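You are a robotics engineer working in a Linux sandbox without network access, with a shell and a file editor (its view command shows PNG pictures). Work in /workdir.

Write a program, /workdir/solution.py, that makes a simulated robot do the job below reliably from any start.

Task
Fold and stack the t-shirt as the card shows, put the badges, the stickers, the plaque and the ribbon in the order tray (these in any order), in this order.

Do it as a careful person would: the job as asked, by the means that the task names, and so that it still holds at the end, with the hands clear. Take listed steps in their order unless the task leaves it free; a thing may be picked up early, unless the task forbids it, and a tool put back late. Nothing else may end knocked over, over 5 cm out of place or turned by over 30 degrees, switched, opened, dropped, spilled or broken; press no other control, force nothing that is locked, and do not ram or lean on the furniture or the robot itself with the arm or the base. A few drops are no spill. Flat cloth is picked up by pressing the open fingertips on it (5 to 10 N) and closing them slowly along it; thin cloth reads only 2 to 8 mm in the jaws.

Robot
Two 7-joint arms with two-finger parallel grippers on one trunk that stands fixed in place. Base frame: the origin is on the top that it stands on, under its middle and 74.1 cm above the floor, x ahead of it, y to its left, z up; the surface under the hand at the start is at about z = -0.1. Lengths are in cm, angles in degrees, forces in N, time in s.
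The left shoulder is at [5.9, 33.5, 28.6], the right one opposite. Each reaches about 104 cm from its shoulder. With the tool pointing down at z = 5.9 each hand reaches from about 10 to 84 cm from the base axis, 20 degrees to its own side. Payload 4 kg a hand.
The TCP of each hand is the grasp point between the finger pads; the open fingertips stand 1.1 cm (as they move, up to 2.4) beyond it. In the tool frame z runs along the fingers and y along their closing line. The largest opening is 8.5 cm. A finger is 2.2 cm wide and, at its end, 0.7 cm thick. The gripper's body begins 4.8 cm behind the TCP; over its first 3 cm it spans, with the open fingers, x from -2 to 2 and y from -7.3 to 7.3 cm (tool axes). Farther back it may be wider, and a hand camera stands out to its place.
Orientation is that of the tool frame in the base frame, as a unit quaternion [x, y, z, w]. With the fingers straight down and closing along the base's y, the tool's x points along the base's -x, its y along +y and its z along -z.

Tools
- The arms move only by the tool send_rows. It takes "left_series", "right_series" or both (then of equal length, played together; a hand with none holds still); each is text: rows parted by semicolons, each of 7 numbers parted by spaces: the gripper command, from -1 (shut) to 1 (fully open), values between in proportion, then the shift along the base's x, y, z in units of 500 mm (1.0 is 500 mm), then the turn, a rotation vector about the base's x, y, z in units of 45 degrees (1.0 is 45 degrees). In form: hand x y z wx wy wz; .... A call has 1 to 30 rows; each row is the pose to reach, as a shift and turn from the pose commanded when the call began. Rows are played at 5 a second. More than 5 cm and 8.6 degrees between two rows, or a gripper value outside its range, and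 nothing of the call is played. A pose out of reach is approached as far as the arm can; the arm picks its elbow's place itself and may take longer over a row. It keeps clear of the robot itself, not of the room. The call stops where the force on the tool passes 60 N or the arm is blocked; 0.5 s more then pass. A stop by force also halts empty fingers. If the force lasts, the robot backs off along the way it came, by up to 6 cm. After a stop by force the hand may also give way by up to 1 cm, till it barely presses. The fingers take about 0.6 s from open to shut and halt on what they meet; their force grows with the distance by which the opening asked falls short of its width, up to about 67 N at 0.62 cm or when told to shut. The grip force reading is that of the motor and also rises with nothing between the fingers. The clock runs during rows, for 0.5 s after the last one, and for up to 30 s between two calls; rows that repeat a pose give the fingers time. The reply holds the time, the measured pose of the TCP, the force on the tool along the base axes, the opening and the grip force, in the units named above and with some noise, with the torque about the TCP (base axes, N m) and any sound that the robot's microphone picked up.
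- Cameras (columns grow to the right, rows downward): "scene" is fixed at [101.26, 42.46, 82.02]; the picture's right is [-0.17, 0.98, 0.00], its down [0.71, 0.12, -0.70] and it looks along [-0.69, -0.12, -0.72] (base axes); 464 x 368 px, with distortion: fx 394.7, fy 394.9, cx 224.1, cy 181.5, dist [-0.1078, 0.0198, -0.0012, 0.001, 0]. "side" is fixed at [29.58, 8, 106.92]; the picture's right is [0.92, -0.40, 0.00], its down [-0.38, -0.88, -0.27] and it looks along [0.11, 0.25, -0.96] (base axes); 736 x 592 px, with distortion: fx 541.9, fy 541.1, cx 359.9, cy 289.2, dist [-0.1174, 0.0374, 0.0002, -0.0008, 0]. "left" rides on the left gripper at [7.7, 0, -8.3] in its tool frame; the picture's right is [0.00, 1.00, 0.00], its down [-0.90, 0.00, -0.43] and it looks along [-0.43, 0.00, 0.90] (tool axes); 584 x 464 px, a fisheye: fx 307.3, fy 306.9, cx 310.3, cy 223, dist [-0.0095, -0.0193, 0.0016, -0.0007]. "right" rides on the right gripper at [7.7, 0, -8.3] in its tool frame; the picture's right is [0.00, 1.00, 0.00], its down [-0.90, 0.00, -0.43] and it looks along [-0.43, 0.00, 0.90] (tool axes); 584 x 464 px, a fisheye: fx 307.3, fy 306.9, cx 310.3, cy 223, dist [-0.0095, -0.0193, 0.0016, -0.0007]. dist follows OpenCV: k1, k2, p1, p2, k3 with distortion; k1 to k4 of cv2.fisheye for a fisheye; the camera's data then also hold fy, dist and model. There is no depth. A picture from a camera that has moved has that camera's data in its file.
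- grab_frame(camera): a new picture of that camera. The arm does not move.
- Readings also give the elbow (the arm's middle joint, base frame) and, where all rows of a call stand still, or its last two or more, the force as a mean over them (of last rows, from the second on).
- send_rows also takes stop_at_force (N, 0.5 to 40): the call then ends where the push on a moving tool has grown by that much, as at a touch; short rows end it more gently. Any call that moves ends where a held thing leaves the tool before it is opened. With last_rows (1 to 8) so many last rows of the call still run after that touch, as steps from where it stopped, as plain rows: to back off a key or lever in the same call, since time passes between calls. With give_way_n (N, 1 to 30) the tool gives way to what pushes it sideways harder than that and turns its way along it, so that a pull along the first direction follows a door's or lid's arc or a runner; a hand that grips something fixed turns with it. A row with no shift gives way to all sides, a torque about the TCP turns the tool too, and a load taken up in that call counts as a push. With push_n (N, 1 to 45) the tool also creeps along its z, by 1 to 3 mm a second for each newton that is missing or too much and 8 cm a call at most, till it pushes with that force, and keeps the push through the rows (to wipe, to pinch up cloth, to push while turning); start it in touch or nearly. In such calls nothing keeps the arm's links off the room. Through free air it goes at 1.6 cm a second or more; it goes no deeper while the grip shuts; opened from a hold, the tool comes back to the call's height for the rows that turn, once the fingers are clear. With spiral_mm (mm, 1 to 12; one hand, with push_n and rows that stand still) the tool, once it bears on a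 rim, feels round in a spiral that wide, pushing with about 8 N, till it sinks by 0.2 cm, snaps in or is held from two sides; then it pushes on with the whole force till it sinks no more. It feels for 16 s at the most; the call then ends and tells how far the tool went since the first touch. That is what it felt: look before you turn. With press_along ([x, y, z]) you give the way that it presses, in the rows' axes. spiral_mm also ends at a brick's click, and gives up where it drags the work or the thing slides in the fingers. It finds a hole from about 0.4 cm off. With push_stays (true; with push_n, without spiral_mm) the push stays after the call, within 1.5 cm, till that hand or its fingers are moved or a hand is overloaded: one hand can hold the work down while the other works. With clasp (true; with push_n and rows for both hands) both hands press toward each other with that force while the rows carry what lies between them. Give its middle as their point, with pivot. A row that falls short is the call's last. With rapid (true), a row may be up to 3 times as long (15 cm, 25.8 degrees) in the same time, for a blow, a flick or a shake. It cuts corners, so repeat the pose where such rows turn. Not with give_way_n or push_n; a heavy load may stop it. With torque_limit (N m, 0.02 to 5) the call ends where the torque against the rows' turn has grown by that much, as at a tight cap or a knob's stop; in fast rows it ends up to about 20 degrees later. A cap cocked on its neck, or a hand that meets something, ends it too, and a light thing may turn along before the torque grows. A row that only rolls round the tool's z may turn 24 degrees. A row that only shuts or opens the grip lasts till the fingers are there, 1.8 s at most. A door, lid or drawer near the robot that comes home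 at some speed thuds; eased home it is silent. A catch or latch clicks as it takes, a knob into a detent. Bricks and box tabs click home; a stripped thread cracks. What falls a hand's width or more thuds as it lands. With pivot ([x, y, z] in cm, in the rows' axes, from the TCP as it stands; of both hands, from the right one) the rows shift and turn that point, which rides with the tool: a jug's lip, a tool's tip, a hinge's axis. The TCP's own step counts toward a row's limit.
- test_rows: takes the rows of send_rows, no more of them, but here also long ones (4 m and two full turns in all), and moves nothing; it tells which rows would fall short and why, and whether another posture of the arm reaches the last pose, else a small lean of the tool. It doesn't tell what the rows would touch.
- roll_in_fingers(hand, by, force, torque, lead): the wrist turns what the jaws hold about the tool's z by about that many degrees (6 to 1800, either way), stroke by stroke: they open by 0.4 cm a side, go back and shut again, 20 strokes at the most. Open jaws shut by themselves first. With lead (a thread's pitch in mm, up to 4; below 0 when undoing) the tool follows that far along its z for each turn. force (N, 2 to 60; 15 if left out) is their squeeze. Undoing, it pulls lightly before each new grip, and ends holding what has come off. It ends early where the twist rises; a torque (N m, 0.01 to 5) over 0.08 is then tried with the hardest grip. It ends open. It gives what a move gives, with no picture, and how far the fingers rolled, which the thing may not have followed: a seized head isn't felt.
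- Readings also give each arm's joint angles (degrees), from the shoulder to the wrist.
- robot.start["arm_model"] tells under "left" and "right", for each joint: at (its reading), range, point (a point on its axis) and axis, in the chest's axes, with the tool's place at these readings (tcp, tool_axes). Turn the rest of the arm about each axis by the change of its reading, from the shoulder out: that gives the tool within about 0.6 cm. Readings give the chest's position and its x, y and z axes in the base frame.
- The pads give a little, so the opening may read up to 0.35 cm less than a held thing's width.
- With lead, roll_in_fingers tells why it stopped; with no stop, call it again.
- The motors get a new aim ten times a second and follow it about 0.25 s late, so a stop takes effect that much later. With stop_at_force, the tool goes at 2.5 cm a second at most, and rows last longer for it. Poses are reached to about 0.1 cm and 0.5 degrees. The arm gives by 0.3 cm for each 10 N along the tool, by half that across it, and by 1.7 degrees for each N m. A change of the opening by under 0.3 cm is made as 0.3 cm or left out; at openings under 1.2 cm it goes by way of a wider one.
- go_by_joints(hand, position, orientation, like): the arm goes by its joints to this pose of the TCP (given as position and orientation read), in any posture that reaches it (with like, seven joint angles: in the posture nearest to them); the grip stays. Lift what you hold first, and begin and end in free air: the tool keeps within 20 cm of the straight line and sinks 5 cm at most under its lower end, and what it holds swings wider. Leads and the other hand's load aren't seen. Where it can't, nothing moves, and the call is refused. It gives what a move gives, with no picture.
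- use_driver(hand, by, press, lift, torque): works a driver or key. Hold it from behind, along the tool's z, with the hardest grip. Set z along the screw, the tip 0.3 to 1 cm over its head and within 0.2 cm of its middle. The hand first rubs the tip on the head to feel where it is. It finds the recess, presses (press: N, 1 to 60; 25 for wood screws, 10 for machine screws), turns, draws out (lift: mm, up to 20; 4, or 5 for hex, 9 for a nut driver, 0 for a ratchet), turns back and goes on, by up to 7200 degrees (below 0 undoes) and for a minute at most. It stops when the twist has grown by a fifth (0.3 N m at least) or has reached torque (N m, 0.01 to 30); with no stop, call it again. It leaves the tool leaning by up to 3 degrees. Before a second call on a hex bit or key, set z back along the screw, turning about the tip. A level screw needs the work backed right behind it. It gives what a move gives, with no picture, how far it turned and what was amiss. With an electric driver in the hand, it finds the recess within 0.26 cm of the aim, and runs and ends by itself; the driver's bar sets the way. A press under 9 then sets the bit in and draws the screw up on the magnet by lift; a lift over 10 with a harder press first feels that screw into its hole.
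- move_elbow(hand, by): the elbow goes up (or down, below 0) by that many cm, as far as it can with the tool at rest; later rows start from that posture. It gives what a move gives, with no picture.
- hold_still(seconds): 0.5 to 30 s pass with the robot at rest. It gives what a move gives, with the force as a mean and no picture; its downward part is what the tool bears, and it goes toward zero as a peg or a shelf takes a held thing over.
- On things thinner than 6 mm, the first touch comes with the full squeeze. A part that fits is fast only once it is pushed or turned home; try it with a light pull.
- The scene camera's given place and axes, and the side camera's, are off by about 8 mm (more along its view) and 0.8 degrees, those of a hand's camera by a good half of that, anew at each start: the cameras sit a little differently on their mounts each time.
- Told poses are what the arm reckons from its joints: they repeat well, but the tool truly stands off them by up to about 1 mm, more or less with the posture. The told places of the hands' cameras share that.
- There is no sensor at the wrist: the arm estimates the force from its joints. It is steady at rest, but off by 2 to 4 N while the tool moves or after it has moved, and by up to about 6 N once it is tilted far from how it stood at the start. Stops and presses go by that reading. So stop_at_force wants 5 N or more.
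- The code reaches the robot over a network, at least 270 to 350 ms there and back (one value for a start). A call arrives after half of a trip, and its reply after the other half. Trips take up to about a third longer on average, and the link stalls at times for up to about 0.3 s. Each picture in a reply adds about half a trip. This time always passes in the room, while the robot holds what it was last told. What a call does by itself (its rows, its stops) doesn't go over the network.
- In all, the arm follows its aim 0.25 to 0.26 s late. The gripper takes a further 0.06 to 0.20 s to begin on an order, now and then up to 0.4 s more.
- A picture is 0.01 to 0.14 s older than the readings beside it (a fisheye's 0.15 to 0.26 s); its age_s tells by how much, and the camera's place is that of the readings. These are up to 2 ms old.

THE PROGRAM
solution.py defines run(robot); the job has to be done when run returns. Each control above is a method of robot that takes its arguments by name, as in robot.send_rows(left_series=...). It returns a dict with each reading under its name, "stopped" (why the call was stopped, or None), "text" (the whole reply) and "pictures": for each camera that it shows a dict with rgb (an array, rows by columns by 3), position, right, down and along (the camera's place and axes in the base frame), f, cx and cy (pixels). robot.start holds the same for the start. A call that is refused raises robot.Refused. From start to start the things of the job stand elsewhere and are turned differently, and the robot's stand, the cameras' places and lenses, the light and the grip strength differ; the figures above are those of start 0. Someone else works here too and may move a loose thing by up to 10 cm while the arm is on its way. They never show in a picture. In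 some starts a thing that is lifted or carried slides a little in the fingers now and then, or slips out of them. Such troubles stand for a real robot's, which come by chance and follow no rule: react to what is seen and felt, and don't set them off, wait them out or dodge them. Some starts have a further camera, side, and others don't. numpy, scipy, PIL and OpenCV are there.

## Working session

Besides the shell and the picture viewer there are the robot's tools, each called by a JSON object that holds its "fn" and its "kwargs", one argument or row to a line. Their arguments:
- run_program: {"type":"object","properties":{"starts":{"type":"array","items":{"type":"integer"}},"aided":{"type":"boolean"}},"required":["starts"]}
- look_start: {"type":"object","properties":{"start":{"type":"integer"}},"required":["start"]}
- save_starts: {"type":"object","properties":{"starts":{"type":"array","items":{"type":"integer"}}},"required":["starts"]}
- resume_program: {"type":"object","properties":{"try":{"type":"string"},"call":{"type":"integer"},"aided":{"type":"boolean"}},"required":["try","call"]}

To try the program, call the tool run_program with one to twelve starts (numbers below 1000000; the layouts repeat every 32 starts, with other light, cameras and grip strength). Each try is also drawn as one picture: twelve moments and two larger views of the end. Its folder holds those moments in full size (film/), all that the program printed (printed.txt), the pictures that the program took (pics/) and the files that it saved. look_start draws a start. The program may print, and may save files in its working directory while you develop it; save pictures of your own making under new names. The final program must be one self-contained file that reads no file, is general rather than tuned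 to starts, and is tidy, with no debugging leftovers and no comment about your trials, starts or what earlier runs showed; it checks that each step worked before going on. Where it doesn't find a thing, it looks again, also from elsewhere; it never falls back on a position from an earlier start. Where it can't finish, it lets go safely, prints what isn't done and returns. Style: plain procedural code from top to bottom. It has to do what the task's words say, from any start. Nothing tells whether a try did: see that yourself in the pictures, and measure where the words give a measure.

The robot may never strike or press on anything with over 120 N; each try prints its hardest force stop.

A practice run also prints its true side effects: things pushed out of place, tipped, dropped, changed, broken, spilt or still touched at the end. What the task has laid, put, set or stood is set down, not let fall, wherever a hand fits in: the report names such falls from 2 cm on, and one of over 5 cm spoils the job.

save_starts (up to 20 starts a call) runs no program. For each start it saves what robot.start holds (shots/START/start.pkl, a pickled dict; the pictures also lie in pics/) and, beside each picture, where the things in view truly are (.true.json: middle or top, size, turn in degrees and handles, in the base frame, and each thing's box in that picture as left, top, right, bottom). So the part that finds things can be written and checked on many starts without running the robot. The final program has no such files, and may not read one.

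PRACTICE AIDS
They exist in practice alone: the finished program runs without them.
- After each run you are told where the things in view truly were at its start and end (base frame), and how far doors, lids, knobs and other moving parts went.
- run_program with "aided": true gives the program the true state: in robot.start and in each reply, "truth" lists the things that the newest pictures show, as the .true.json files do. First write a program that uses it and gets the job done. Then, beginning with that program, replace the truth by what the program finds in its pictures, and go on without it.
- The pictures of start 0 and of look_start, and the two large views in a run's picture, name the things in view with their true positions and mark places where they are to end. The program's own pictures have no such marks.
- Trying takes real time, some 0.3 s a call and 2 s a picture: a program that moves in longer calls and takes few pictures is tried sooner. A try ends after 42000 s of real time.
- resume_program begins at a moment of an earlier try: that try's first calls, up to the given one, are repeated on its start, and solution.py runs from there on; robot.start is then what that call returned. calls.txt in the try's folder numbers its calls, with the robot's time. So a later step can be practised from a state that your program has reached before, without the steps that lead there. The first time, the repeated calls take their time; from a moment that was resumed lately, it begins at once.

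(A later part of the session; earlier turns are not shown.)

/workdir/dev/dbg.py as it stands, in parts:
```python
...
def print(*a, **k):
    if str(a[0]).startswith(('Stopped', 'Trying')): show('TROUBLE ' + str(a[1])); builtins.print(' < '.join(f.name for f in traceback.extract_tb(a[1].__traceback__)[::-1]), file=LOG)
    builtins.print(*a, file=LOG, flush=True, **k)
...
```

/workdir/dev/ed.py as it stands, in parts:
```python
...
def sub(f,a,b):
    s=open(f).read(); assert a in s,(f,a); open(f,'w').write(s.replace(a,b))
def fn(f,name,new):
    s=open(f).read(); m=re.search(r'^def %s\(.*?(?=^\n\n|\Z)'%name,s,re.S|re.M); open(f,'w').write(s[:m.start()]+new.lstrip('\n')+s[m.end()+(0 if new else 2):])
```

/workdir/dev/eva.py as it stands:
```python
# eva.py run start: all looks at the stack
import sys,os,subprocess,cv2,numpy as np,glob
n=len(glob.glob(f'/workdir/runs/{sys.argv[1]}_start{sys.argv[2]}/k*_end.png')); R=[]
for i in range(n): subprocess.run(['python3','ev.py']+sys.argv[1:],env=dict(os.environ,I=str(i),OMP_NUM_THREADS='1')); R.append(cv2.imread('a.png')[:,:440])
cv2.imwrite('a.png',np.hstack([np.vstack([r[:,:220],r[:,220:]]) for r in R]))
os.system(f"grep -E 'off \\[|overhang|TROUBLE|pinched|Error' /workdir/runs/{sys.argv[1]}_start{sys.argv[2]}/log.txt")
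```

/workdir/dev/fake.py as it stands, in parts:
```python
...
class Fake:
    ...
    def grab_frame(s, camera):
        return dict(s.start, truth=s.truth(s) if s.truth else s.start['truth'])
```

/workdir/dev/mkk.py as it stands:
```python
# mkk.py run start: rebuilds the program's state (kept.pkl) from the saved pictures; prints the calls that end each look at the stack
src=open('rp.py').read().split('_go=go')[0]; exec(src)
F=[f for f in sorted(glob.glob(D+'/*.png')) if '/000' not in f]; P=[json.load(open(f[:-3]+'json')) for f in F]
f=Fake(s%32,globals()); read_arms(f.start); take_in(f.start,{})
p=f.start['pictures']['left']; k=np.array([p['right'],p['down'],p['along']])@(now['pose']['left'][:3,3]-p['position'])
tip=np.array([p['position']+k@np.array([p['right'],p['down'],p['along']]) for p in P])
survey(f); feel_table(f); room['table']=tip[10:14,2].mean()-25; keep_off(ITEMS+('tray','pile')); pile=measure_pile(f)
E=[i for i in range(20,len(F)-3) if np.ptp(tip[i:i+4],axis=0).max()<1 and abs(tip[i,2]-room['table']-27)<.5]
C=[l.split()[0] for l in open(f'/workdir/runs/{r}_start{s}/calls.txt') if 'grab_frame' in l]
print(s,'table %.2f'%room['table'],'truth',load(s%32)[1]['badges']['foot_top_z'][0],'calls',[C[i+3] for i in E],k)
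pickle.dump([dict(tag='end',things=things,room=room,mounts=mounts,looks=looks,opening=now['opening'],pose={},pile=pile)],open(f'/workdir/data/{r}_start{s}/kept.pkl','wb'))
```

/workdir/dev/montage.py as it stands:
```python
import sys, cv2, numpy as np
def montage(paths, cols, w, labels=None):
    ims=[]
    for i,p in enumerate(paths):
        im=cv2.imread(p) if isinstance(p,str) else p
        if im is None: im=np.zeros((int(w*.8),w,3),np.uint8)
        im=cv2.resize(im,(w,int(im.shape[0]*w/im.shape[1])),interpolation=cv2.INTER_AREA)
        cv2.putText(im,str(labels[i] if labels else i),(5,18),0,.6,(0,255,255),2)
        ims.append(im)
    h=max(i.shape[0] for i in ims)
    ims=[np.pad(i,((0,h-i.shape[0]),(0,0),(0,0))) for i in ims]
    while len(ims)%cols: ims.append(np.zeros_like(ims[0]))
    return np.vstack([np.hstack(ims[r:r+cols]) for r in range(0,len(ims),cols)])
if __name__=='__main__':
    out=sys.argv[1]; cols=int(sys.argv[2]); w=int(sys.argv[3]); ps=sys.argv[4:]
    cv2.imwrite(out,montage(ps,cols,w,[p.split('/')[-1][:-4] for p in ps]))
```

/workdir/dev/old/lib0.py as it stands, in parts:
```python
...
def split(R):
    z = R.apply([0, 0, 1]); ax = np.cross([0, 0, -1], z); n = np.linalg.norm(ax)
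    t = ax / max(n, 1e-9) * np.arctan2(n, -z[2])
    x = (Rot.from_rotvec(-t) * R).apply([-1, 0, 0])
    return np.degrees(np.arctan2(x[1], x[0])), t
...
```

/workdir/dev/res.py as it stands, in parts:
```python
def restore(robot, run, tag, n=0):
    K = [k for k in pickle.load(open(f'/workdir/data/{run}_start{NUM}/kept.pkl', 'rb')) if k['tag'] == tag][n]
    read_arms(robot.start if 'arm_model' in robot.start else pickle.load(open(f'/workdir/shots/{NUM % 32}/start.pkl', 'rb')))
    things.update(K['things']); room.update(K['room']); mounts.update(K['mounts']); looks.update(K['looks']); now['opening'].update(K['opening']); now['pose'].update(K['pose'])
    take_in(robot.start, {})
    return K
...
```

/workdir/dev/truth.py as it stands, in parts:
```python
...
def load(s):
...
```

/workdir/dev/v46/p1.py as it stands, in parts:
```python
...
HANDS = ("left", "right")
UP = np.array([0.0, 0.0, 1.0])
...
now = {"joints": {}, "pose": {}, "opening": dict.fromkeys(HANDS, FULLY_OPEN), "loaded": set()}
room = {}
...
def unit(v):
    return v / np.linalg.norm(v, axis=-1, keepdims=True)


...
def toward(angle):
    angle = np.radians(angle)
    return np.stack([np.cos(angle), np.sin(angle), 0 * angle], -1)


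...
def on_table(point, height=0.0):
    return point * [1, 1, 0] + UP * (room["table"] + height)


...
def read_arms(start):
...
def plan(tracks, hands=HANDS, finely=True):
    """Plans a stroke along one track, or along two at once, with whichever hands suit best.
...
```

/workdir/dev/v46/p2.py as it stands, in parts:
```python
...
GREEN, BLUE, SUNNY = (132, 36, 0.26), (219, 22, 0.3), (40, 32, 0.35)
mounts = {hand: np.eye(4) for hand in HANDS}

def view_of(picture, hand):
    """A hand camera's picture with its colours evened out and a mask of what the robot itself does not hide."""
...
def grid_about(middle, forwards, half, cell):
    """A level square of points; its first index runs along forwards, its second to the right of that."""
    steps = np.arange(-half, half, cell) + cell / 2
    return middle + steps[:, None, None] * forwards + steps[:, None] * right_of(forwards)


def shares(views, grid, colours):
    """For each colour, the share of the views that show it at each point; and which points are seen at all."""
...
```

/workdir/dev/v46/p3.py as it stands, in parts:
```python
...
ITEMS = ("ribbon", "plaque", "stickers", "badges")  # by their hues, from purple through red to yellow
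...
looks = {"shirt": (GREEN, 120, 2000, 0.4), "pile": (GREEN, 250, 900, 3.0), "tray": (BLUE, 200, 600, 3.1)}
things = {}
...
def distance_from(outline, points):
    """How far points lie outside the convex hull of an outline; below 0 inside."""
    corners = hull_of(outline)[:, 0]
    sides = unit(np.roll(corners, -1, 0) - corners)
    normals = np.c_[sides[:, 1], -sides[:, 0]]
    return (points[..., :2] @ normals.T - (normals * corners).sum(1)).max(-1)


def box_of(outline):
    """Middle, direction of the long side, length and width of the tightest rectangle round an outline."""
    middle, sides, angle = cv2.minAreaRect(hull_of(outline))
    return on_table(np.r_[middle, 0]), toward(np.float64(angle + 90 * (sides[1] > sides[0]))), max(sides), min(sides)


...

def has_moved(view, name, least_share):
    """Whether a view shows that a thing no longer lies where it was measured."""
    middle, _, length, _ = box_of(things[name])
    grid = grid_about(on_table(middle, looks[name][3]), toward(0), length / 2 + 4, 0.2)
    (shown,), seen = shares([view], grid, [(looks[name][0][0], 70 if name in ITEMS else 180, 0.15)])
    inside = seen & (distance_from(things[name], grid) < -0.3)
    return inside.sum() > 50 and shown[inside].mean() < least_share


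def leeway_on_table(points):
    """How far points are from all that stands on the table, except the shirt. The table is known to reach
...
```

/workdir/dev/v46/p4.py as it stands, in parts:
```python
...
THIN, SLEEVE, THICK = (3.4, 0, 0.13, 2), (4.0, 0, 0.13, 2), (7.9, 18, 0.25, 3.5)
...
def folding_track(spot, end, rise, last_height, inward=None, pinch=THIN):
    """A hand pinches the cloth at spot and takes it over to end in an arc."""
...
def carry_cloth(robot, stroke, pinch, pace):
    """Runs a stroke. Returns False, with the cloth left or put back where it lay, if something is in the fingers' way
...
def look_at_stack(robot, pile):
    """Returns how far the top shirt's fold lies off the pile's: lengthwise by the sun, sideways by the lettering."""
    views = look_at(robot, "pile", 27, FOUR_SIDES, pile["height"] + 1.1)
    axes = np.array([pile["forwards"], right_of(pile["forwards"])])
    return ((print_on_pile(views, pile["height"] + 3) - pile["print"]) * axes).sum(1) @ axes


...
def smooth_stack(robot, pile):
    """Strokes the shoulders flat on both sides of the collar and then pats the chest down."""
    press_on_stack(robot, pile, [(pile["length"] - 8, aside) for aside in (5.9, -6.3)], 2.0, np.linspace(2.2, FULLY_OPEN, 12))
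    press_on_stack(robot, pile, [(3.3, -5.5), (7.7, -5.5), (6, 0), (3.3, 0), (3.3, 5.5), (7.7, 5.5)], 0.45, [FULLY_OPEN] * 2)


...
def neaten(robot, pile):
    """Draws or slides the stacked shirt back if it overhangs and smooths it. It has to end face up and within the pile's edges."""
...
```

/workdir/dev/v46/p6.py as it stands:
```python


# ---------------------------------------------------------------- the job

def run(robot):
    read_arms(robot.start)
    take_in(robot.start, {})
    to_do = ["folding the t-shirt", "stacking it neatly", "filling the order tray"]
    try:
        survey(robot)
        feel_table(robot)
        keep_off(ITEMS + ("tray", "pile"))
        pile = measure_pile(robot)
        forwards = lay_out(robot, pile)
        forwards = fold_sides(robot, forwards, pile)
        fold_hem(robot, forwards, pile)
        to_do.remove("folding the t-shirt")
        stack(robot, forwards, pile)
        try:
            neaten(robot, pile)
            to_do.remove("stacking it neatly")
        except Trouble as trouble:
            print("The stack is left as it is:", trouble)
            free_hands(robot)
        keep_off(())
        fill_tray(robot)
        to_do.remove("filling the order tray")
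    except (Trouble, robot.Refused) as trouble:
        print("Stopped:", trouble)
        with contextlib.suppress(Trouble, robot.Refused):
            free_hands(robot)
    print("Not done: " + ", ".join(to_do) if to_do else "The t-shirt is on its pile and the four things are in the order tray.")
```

View /workdir/dev/a.png

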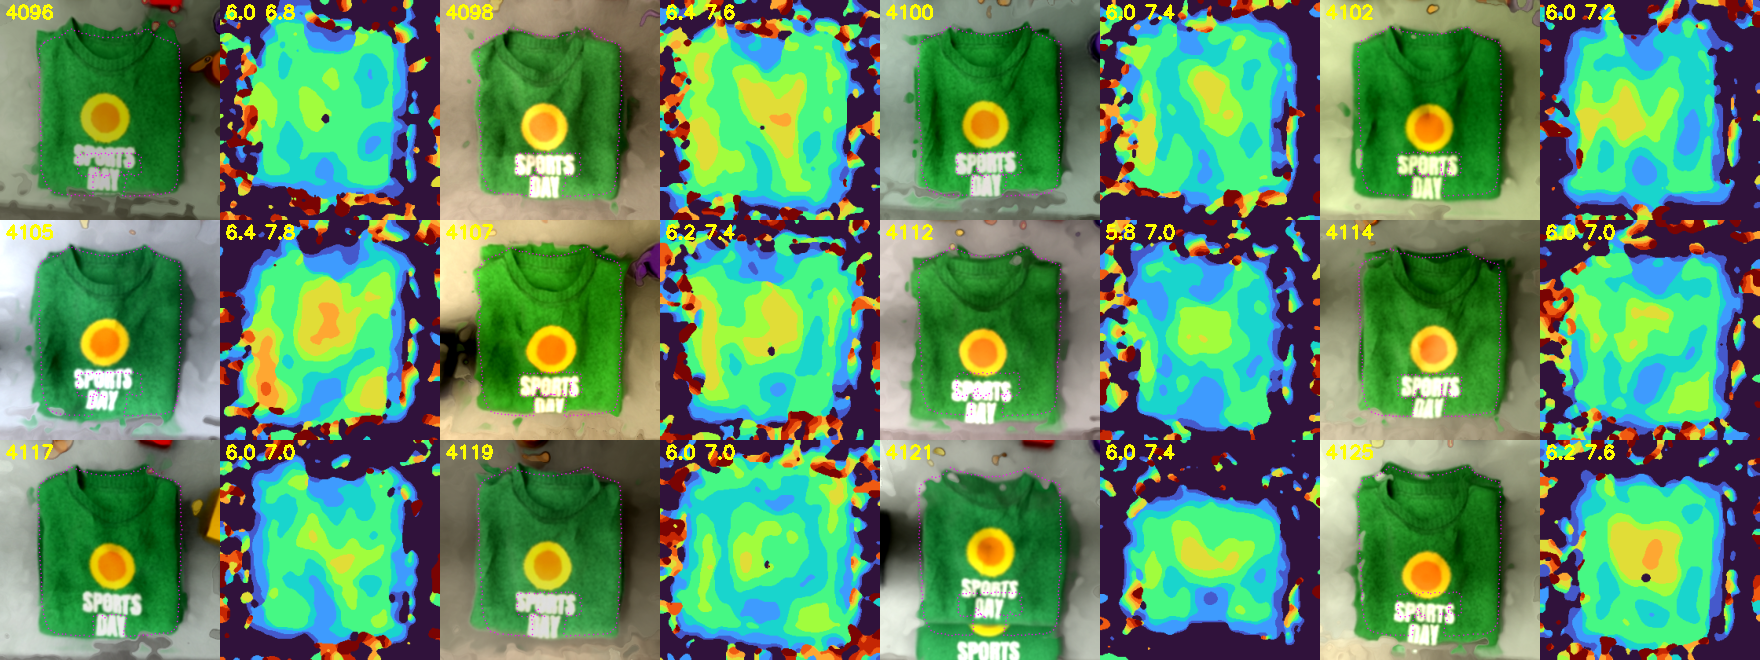

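```bash
cd /workdir/dev; OMP_NUM_THREADS=1 python3 mkk.py 046 4121 2>&1 | tail -2; cat > t65.py <<'EOF'
import glob,json,cv2,numpy as np,sys
from montage import montage
def pics(r,s):
    fs=[f for f in sorted(glob.glob(f'/workdir/data/{r}_start{s}/pics/*.png')) if f.endswith(('left.png','right.png')) and '/000' not in f]
    P=[json.load(open(f[:-3]+'json')) for f in fs]
    tip=np.array([np.array(p['position'])+np.array(p['along'])*12.94+np.array(p['down'])*2.33 for p in P])
    return fs,tip
fs,tip=pics('046',4121)
I=[i for i in range(20,len(fs)) if np.linalg.norm(tip[i,:2]-[7,-52])<8 and tip[i,2]>24]
print(I)
ims=[cv2.imread(fs[i])[:330,130:460] for i in I if (i-I[0])%2==0]; L=[str(i) for i in I if (i-I[0])%2==0]
for s in (4119,4102):
    fs,tip=pics('046',s)
    J=[i for i in range(30,len(fs)) if 6.5<tip[i,2]<9.5 and np.linalg.norm(tip[i,:2]-{4119:[50.9,-43.3],4102:[52,-47.9]}[s])<3]
    print(s,J,tip[J].round(1)); ims+=[cv2.imread(fs[i])[:330,130:460] for i in J]; L+=[f'{s} {i}' for i in J]
cv2.imwrite('a.png',montage(ims,6,250,L))
EOF
python3 t65.py
```

```text
   diverges /022_right.png right 3.1
4121 table -0.62 truth -0.5 calls ['158', '181', '189', '200', '202', '204', '206'] [-0.2  2.3 13. ]
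[36, 37, 38, 39, 40, 41, 42, 43, 44, 45, 46, 47, 48, 49, 50, 51]
4119 [81, 88, 95, 102] [[ 50.9 -43.1   7.7]
 [ 51.  -43.2   7.7]
 [ 51.  -43.2   7.7]
 [ 51.  -43.1   7.7]]
4102 [113, 120] [[ 51.9 -47.9   8. ]
 [ 52.  -47.9   7.9]]
```

View /workdir/dev/a.png

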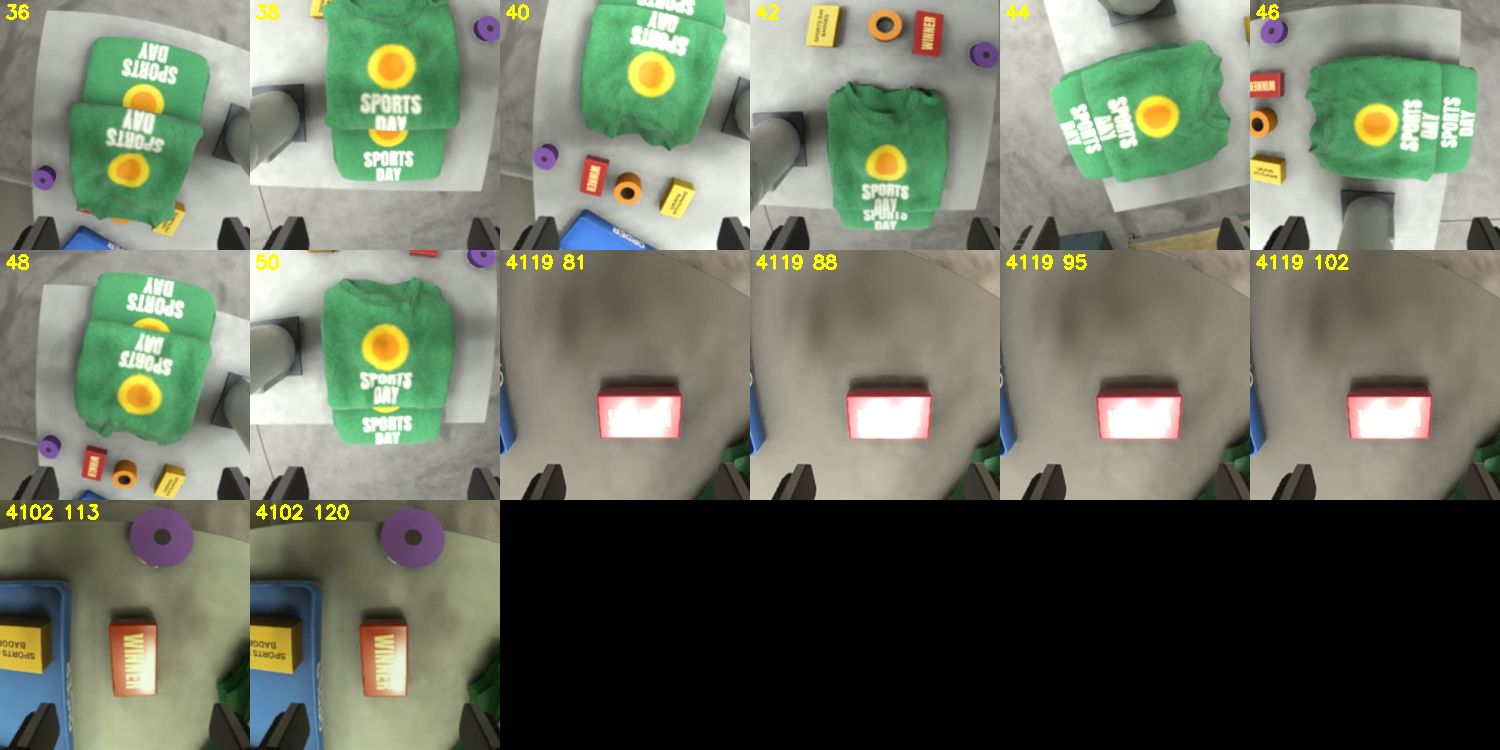

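```bash
cd /workdir/dev; cat > e30.py <<'EOF'
def piles(robot, tag):
    r = robot.grab_frame(camera='right'); r2 = robot.grab_frame(camera='scene')
    print(tag, [t.get('centre') for t in r.get('truth', []) + r2.get('truth', []) if t['name'].startswith('folded')])
def run2(robot):
    pile = restore(robot, '046', 'end')['pile']
    room['table'] += 0.1; pile['fold'][2] += 0.1
    off = look_at_stack(robot, pile); piles(robot, 'pile before')
    forwards = pile["forwards"]
    grip = pile["fold"] + UP * (pile["height"] + 1) + 3.5 * forwards
    carry_cloth(robot, plan([folding_track(grip + off, grip - BEYOND * forwards, RISE, 1, forwards, THICK)]), THICK, 2)
    look_at_stack(robot, pile); piles(robot, 'pile after')
    smooth_stack(robot, pile)
    look_at_stack(robot, pile); piles(robot, 'pile after')
EOF
echo "RISE, BEYOND = 0.5, 1.7" > e31.py
bash mk.sh p1.py p2.py p3.py p4.py p5.py p6.py dbg.py res.py e30.py e31.py
```

```text
(no output)
```

{"fn": "resume_program", "kwargs": {
  "try": "046_start4121",
  "call": 158,
  "aided": true
}}

```text
start 4121: the program ran to its end; ended at 576 s after 46 calls; force stops 0; side effects: none; picture: runs/047_start4121/film.png
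truly, at the start (base frame, cm): green t-shirt middle [30.9, -13.2, 2.7], its own corners (two of the hem, then the upper outer ends) [[23.2, -15.0, -0.4], [30.2, -13.0, -0.4], [37.4, -22.2, -0.4], [24.3, -6.6, -0.4]], the middle of its top edge [39.6, -14.1, 0.0], 21% lying open; badges middle [25.4, -42.5, 0.9], turned -7.0 degrees; order tray top [44.2, -52.2, -0.1], turned -115.0 degrees; stickers middle [25.2, -51.6, 1.2], turned -89.0 degrees; plaque middle [24.6, -58.0, 0.5], turned -2.0 degrees; ribbon middle [22.5, -67.1, 0.8], turned -120.0 degrees; folded green t-shirt middle [6.8, -52.7, 2.5]; folded green t-shirt middle [7.3, -52.1, 0.5]; order tray middle [44.2, -52.2, 1.1], turned -115.0 degrees
truly, at the end (base frame, cm): green t-shirt middle [10.1, -52.7, 4.4], its own corners (two of the hem, then the upper outer ends) [[17.9, -50.0, 1.6], [18.3, -56.3, 3.1], [9.8, -51.0, 4.3], [10.4, -53.3, 4.1]], the middle of its top edge [17.8, -52.1, 2.3], 24% lying open; badges middle [25.4, -42.5, 0.9], turned -7.0 degrees; order tray top [44.2, -52.2, -0.1], turned -115.0 degrees; stickers middle [25.2, -51.6, 1.2], turned -89.0 degrees; plaque middle [24.6, -58.0, 0.5], turned -2.0 degrees; ribbon middle [22.5, -67.1, 0.8], turned -120.0 degrees; folded green t-shirt middle [6.0, -52.8, 2.5]; folded green t-shirt middle [7.3, -52.1, 0.4]
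```

```bash
cd /workdir/dev; grep -E '^pile|cost' ../runs/047_start4121/log.txt;  OMP_NUM_THREADS=1 python3 eva.py 047 4121
```

```text
pile before [[6.8, -52.7, 2.4], [7.3, -52.1, 0.4], [6.8, -52.7, 2.4], [7.3, -52.1, 0.4]]
stroke cost 2.2  cramped 0.0 [ 4. 11. 20. 11.  7.  7.  8.  9.  5.  1.]
pile after [[5.7, -52.8, 2.8], [7.3, -52.1, 0.4], [5.7, -52.8, 2.8], [7.3, -52.1, 0.4]]
pile after [[6.0, -52.8, 2.5], [7.3, -52.1, 0.4], [6.0, -52.8, 2.5], [7.3, -52.1, 0.4]]
4121 corners (11.0,-8.9) (10.4,9.7) (30.0,7.5) (28.7,-8.7) neck (29.2,-1.1) hem (29.0,-3.6) (27.4,3.8) top 7.3
4121 corners (3.4,-8.9) (2.6,9.0) (20.7,8.1) (20.7,-8.6) neck (20.4,-0.3) hem (21.0,-2.0) (20.2,4.2) top 9.3
4121 corners (4.6,8.8) (23.1,8.7) (23.0,-7.3) (6.4,-9.3) neck (21.8,0.2) hem (22.1,-1.9) (22.1,4.5) top 7.3
   off [9.5 0.4] overhang [-0.7  8.5  0.1  1. ]
[1283s t=490.5] pinched l: [40.5  4.9 21.5] Fz-0.3 w8.53 g0.1 r: [  9.  -52.7   5.7] Fz-0.6 w0.36 g51.7 
   off [ 0.7 -0.1] overhang [-0.9  1.  -0.   0.7]
   off [ 4.1 -0.3] overhang [-0.6  2.2  0.3  0.9]
```

View /workdir/dev/a.png

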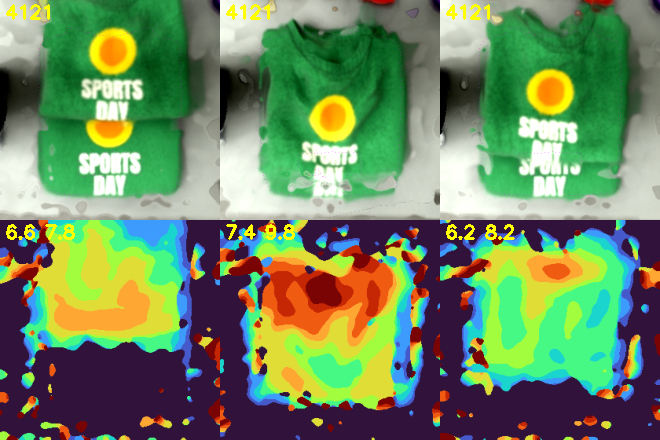

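```bash
cd /workdir/dev; cat > e30.py <<'EOF'
def piles(robot, tag):
    r = robot.grab_frame(camera='scene')
    print(tag, [t.get('centre') for t in r.get('truth', []) if t['name'].endswith('t-shirt')])
def draw_back(robot, pile, off):
    forwards = pile["forwards"]
    grip = pile["fold"] + UP * (pile["height"] + LEVEL) + 3.5 * forwards
    carry_cloth(robot, plan([folding_track(grip + off, grip - BEYOND * forwards, RISE, 1, forwards, THICK)]), THICK, PACE)
    piles(robot, 'pile after')
def run2(robot):
    pile = restore(robot, '046', 'end')['pile']
    room['table'] += 0.1; pile['fold'][2] += 0.1
    neaten(robot, pile)
EOF
echo "RISE, BEYOND, PACE, LEVEL = 0.25, 1.7, 0.25, 1.2" > e31.py
bash mk.sh p1.py p2.py p3.py p4.py p5.py p6.py dbg.py res.py e30.py e31.py
```

```text
(no output)
```

{"fn": "resume_program", "kwargs": {
  "try": "046_start4121",
  "call": 158,
  "aided": true
}}

```text
start 4121: the program ran to its end; ended at 556 s after 33 calls; force stops 0; side effects: none; picture: runs/048_start4121/film.png
truly, at the start (base frame, cm): green t-shirt middle [30.9, -13.2, 2.7], its own corners (two of the hem, then the upper outer ends) [[23.2, -15.0, -0.4], [30.2, -13.0, -0.4], [37.4, -22.2, -0.4], [24.3, -6.6, -0.4]], the middle of its top edge [39.6, -14.1, 0.0], 21% lying open; badges middle [25.4, -42.5, 0.9], turned -7.0 degrees; order tray top [44.2, -52.2, -0.1], turned -115.0 degrees; stickers middle [25.2, -51.6, 1.2], turned -89.0 degrees; plaque middle [24.6, -58.0, 0.5], turned -2.0 degrees; ribbon middle [22.5, -67.1, 0.8], turned -120.0 degrees; folded green t-shirt middle [6.8, -52.7, 2.5]; folded green t-shirt middle [7.3, -52.1, 0.5]; order tray middle [44.2, -52.2, 1.1], turned -115.0 degrees
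truly, at the end (base frame, cm): green t-shirt middle [7.3, -53.0, 4.4], its own corners (two of the hem, then the upper outer ends) [[17.1, -49.6, 4.0], [16.7, -55.9, 4.7], [6.7, -51.2, 4.4], [7.4, -53.4, 4.2]], the middle of its top edge [16.2, -51.3, 3.7], 26% lying open; badges middle [25.4, -42.5, 0.9], turned -7.0 degrees; order tray top [44.2, -52.2, -0.1], turned -115.0 degrees; stickers middle [25.2, -51.6, 1.2], turned -89.0 degrees; plaque middle [24.6, -58.0, 0.5], turned -2.0 degrees; ribbon middle [22.5, -67.1, 0.8], turned -120.0 degrees; folded green t-shirt middle [6.0, -52.8, 2.3]; folded green t-shirt middle [7.1, -52.1, 0.4]; order tray middle [44.2, -52.2, 1.1], turned -115.0 degrees
```

```bash
cd /workdir/dev; grep -E '^pile|cost' ../runs/048_start4121/log.txt;  OMP_NUM_THREADS=1 python3 eva.py 048 4121
```

```text
stroke cost 2.1  cramped 0.0 [ 4. 11. 20. 12. 10.  9.  9.  9.  5.  0.]
pile after [[7.0, -52.9, 4.8], [5.9, -52.8, 2.5], [7.1, -52.1, 0.4]]
4121 corners (11.0,-8.9) (10.4,9.7) (30.0,7.5) (28.7,-8.7) neck (29.2,-1.1) hem (29.0,-3.6) (27.4,3.8) top 7.3
4121 corners (2.1,-8.5) (2.0,9.4) (22.2,7.3) (22.0,-7.3) neck (20.3,-0.7) hem (21.3,-2.3) (20.5,4.0) top 6.9
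   off [9.5 0.4] overhang [-0.7  8.5  0.1  1. ]
[51s t=489.9] pinched l: [40.5  4.9 21.5] Fz-0.3 w8.53 g0.1 r: [  9.  -52.8   5.9] Fz-0.5 w0.31 g52.3 
   off [0.6 0.2] overhang [-1.   0.6 -0.2  0.7]
```

View /workdir/dev/a.png

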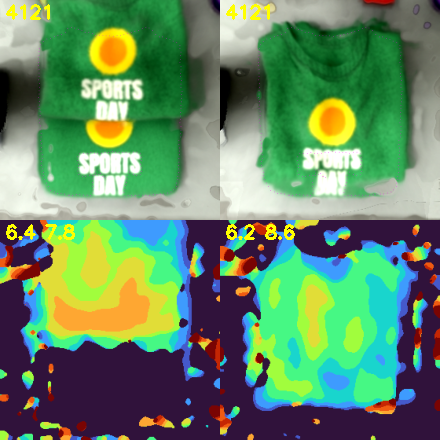

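```bash
cd /workdir/dev; echo "RISE, BEYOND, PACE, LEVEL = 0.25, 2.6, 0.12, 1.2" > e31.py
bash mk.sh p1.py p2.py p3.py p4.py p5.py p6.py dbg.py res.py e30.py e31.py
```

```text
(no output)
```

{"fn": "resume_program", "kwargs": {
  "try": "046_start4121",
  "call": 158,
  "aided": true
}}

```text
start 4121: the program ran to its end; ended at 570 s after 35 calls; force stops 0; side effects: none; picture: runs/049_start4121/film.png
truly, at the start (base frame, cm): green t-shirt middle [30.9, -13.2, 2.7], its own corners (two of the hem, then the upper outer ends) [[23.2, -15.0, -0.4], [30.2, -13.0, -0.4], [37.4, -22.2, -0.4], [24.3, -6.6, -0.4]], the middle of its top edge [39.6, -14.1, 0.0], 21% lying open; badges middle [25.4, -42.5, 0.9], turned -7.0 degrees; order tray top [44.2, -52.2, -0.1], turned -115.0 degrees; stickers middle [25.2, -51.6, 1.2], turned -89.0 degrees; plaque middle [24.6, -58.0, 0.5], turned -2.0 degrees; ribbon middle [22.5, -67.1, 0.8], turned -120.0 degrees; folded green t-shirt middle [6.8, -52.7, 2.5]; folded green t-shirt middle [7.3, -52.1, 0.5]; order tray middle [44.2, -52.2, 1.1], turned -115.0 degrees
truly, at the end (base frame, cm): green t-shirt middle [5.9, -53.0, 4.4], its own corners (two of the hem, then the upper outer ends) [[15.7, -50.0, 4.6], [15.1, -55.9, 5.5], [5.2, -51.3, 4.4], [6.0, -53.5, 4.2]], the middle of its top edge [15.2, -51.5, 4.2], 26% lying open; badges middle [25.4, -42.5, 0.9], turned -7.0 degrees; order tray top [44.2, -52.2, -0.1], turned -115.0 degrees; stickers middle [25.2, -51.6, 1.2], turned -89.0 degrees; plaque middle [24.6, -58.0, 0.5], turned -2.0 degrees; ribbon middle [22.5, -67.1, 0.8], turned -120.0 degrees; folded green t-shirt middle [6.0, -52.8, 2.3]; folded green t-shirt middle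 [7.2, -52.1, 0.4]; order tray middle [44.2, -52.2, 1.1], turned -115.0 degrees
```

```bash
cd /workdir/dev; grep -E '^pile|cost' ../runs/049_start4121/log.txt;  OMP_NUM_THREADS=1 python3 eva.py 049 4121
```

```text
stroke cost 2.1  cramped 0.0 [ 4. 11. 20. 12.  9.  8.  8.  8.  4.  0.]
pile after [[5.8, -53.0, 4.7], [6.0, -52.8, 2.4], [7.2, -52.1, 0.4]]
4121 corners (11.0,-8.9) (10.4,9.7) (30.0,7.5) (28.7,-8.7) neck (29.2,-1.1) hem (29.0,-3.6) (27.4,3.8) top 7.3
4121 corners (0.8,-8.6) (0.5,9.1) (20.1,8.0) (21.0,-7.5) neck (19.3,-0.5) hem (19.9,-2.0) (18.9,3.9) top 7.2
   off [9.4 0.4] overhang [-0.7  8.5  0.1  1. ]
[60s t=489.5] pinched l: [40.5  4.9 21.5] Fz-0.3 w8.53 g0.1 r: [  8.9 -52.8   5.9] Fz0.7 w0.31 g52.3 
   off [-1.1  0.1] overhang [ 0.2 -0.3 -0.3  0.6]
```

View /workdir/dev/a.png

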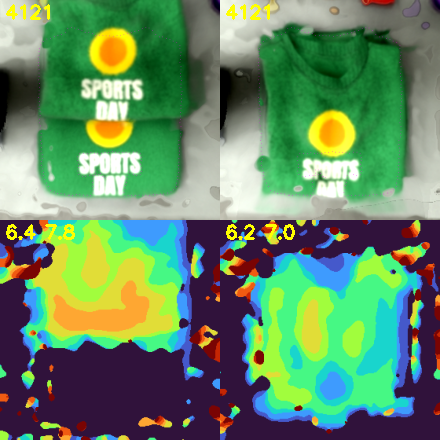

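```bash
cd /workdir/dev; cat > x.py <<'EOF'
from ed import *
fn('p4.py','draw_back','''def draw_back(robot, pile, off):
    """Draws the stacked shirt back by its fold, raised and slowly, so as not to drag the shirt below along.
    The hand goes farther than the shirt has to, since the cloth gives."""
    forwards = pile["forwards"]
    grip = pile["fold"] + UP * (pile["height"] + 1.2) + 3.5 * forwards
    end = grip - (1.4 + 0.1 * off @ forwards) * forwards
    carry_cloth(robot, plan([folding_track(grip + off, end, 0.25, 1, forwards, THICK)]), THICK, 0.14)
''')
fn('p3.py','has_moved','''def has_moved(view, name, least_share):
    """Whether a view shows that a thing no longer lies where it was measured. Bright glare counts as the thing."""
    middle, _, length, _ = box_of(things[name])
    (hue, _, _), _, _, height = looks[name]
    grid = grid_about(on_table(middle, height), toward(0), length / 2 + 4, 0.2)
    view = dict(view, hsv=np.where(view["hsv"][..., 2:] > GLARE, np.float32([hue, 1, GLARE]), view["hsv"]))
    (shown,), seen = shares([view], grid, [(hue, 70 if name in ITEMS else 180, 0.15)])
    inside = seen & (distance_from(things[name], grid) < -0.3)
    return inside.sum() > 50 and shown[inside].mean() < least_share
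''')
sub('p2.py','mounts = {','GLARE = 195  # a brightness, where that of the plain surfaces is 128\nmounts = {')
EOF
python3 x.py; cat > t66.py <<'EOF'
__name__='x'; exec(open('st.py').read()); import json,os
read_arms(load(1)[0]); room['obstacles']['robot']=np.zeros((0,5)); forward=lambda h,q:(None,np.tile([0,0,1e4],(22,1))); now['joints']=dict.fromkeys(HANDS,0)
R=[]
for D in sorted(glob.glob('/workdir/data/04[06]_start*/pics')):
    fs=[f for f in sorted(glob.glob(D+'/*.png')) if f.endswith(('left.png','right.png')) and '/000' not in f]
    P=[json.load(open(f[:-3]+'json')) for f in fs]
    tip=np.array([np.array(p['position'])+np.array(p['along'])*12.94+np.array(p['down'])*2.33 for p in P])
    room['table']=tip[10:14,2].mean()-25
    for i in range(50,len(fs)):
        if abs(tip[i,2]-room['table']-8.3)<.5:
            p=P[i]; p['rgb']=cv2.imread(fs[i])[...,::-1].copy(); v=view_of(p,fs[i].split('_')[-1][:-4]); row=[]
            for GLARE in (999,195):
                for sh in (0,6):
                    things['plaque']=on_table(tip[i])+sh*unit(np.array(p['right'])*[1,1,0])+2.0*toward(np.arange(0,360,20.))
                    m=True
                    for hue in (280,360,400):
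                        looks['plaque']=((hue,15,.3),9,60,2.5); m&=has_moved(v,'plaque',.6)
                    row.append(m)
            R.append(row)
print(len(R),'moved-calls: old (in place, 6 cm off), new (in place, 6 cm off):',np.sum(R,0))
EOF
OMP_NUM_THREADS=1 python3 t66.py
```

```text
106 moved-calls: old (in place, 6 cm off), new (in place, 6 cm off): [ 3 97  0 96]
```

```bash
cd /workdir/dev; bash mk.sh p1.py p2.py p3.py p4.py p5.py p6.py; mkdir -p v50; cp p?.py v50/; md5sum ../solution.py
```

```text
76eb27de023f67647f4cd159a475d429  ../solution.py
```

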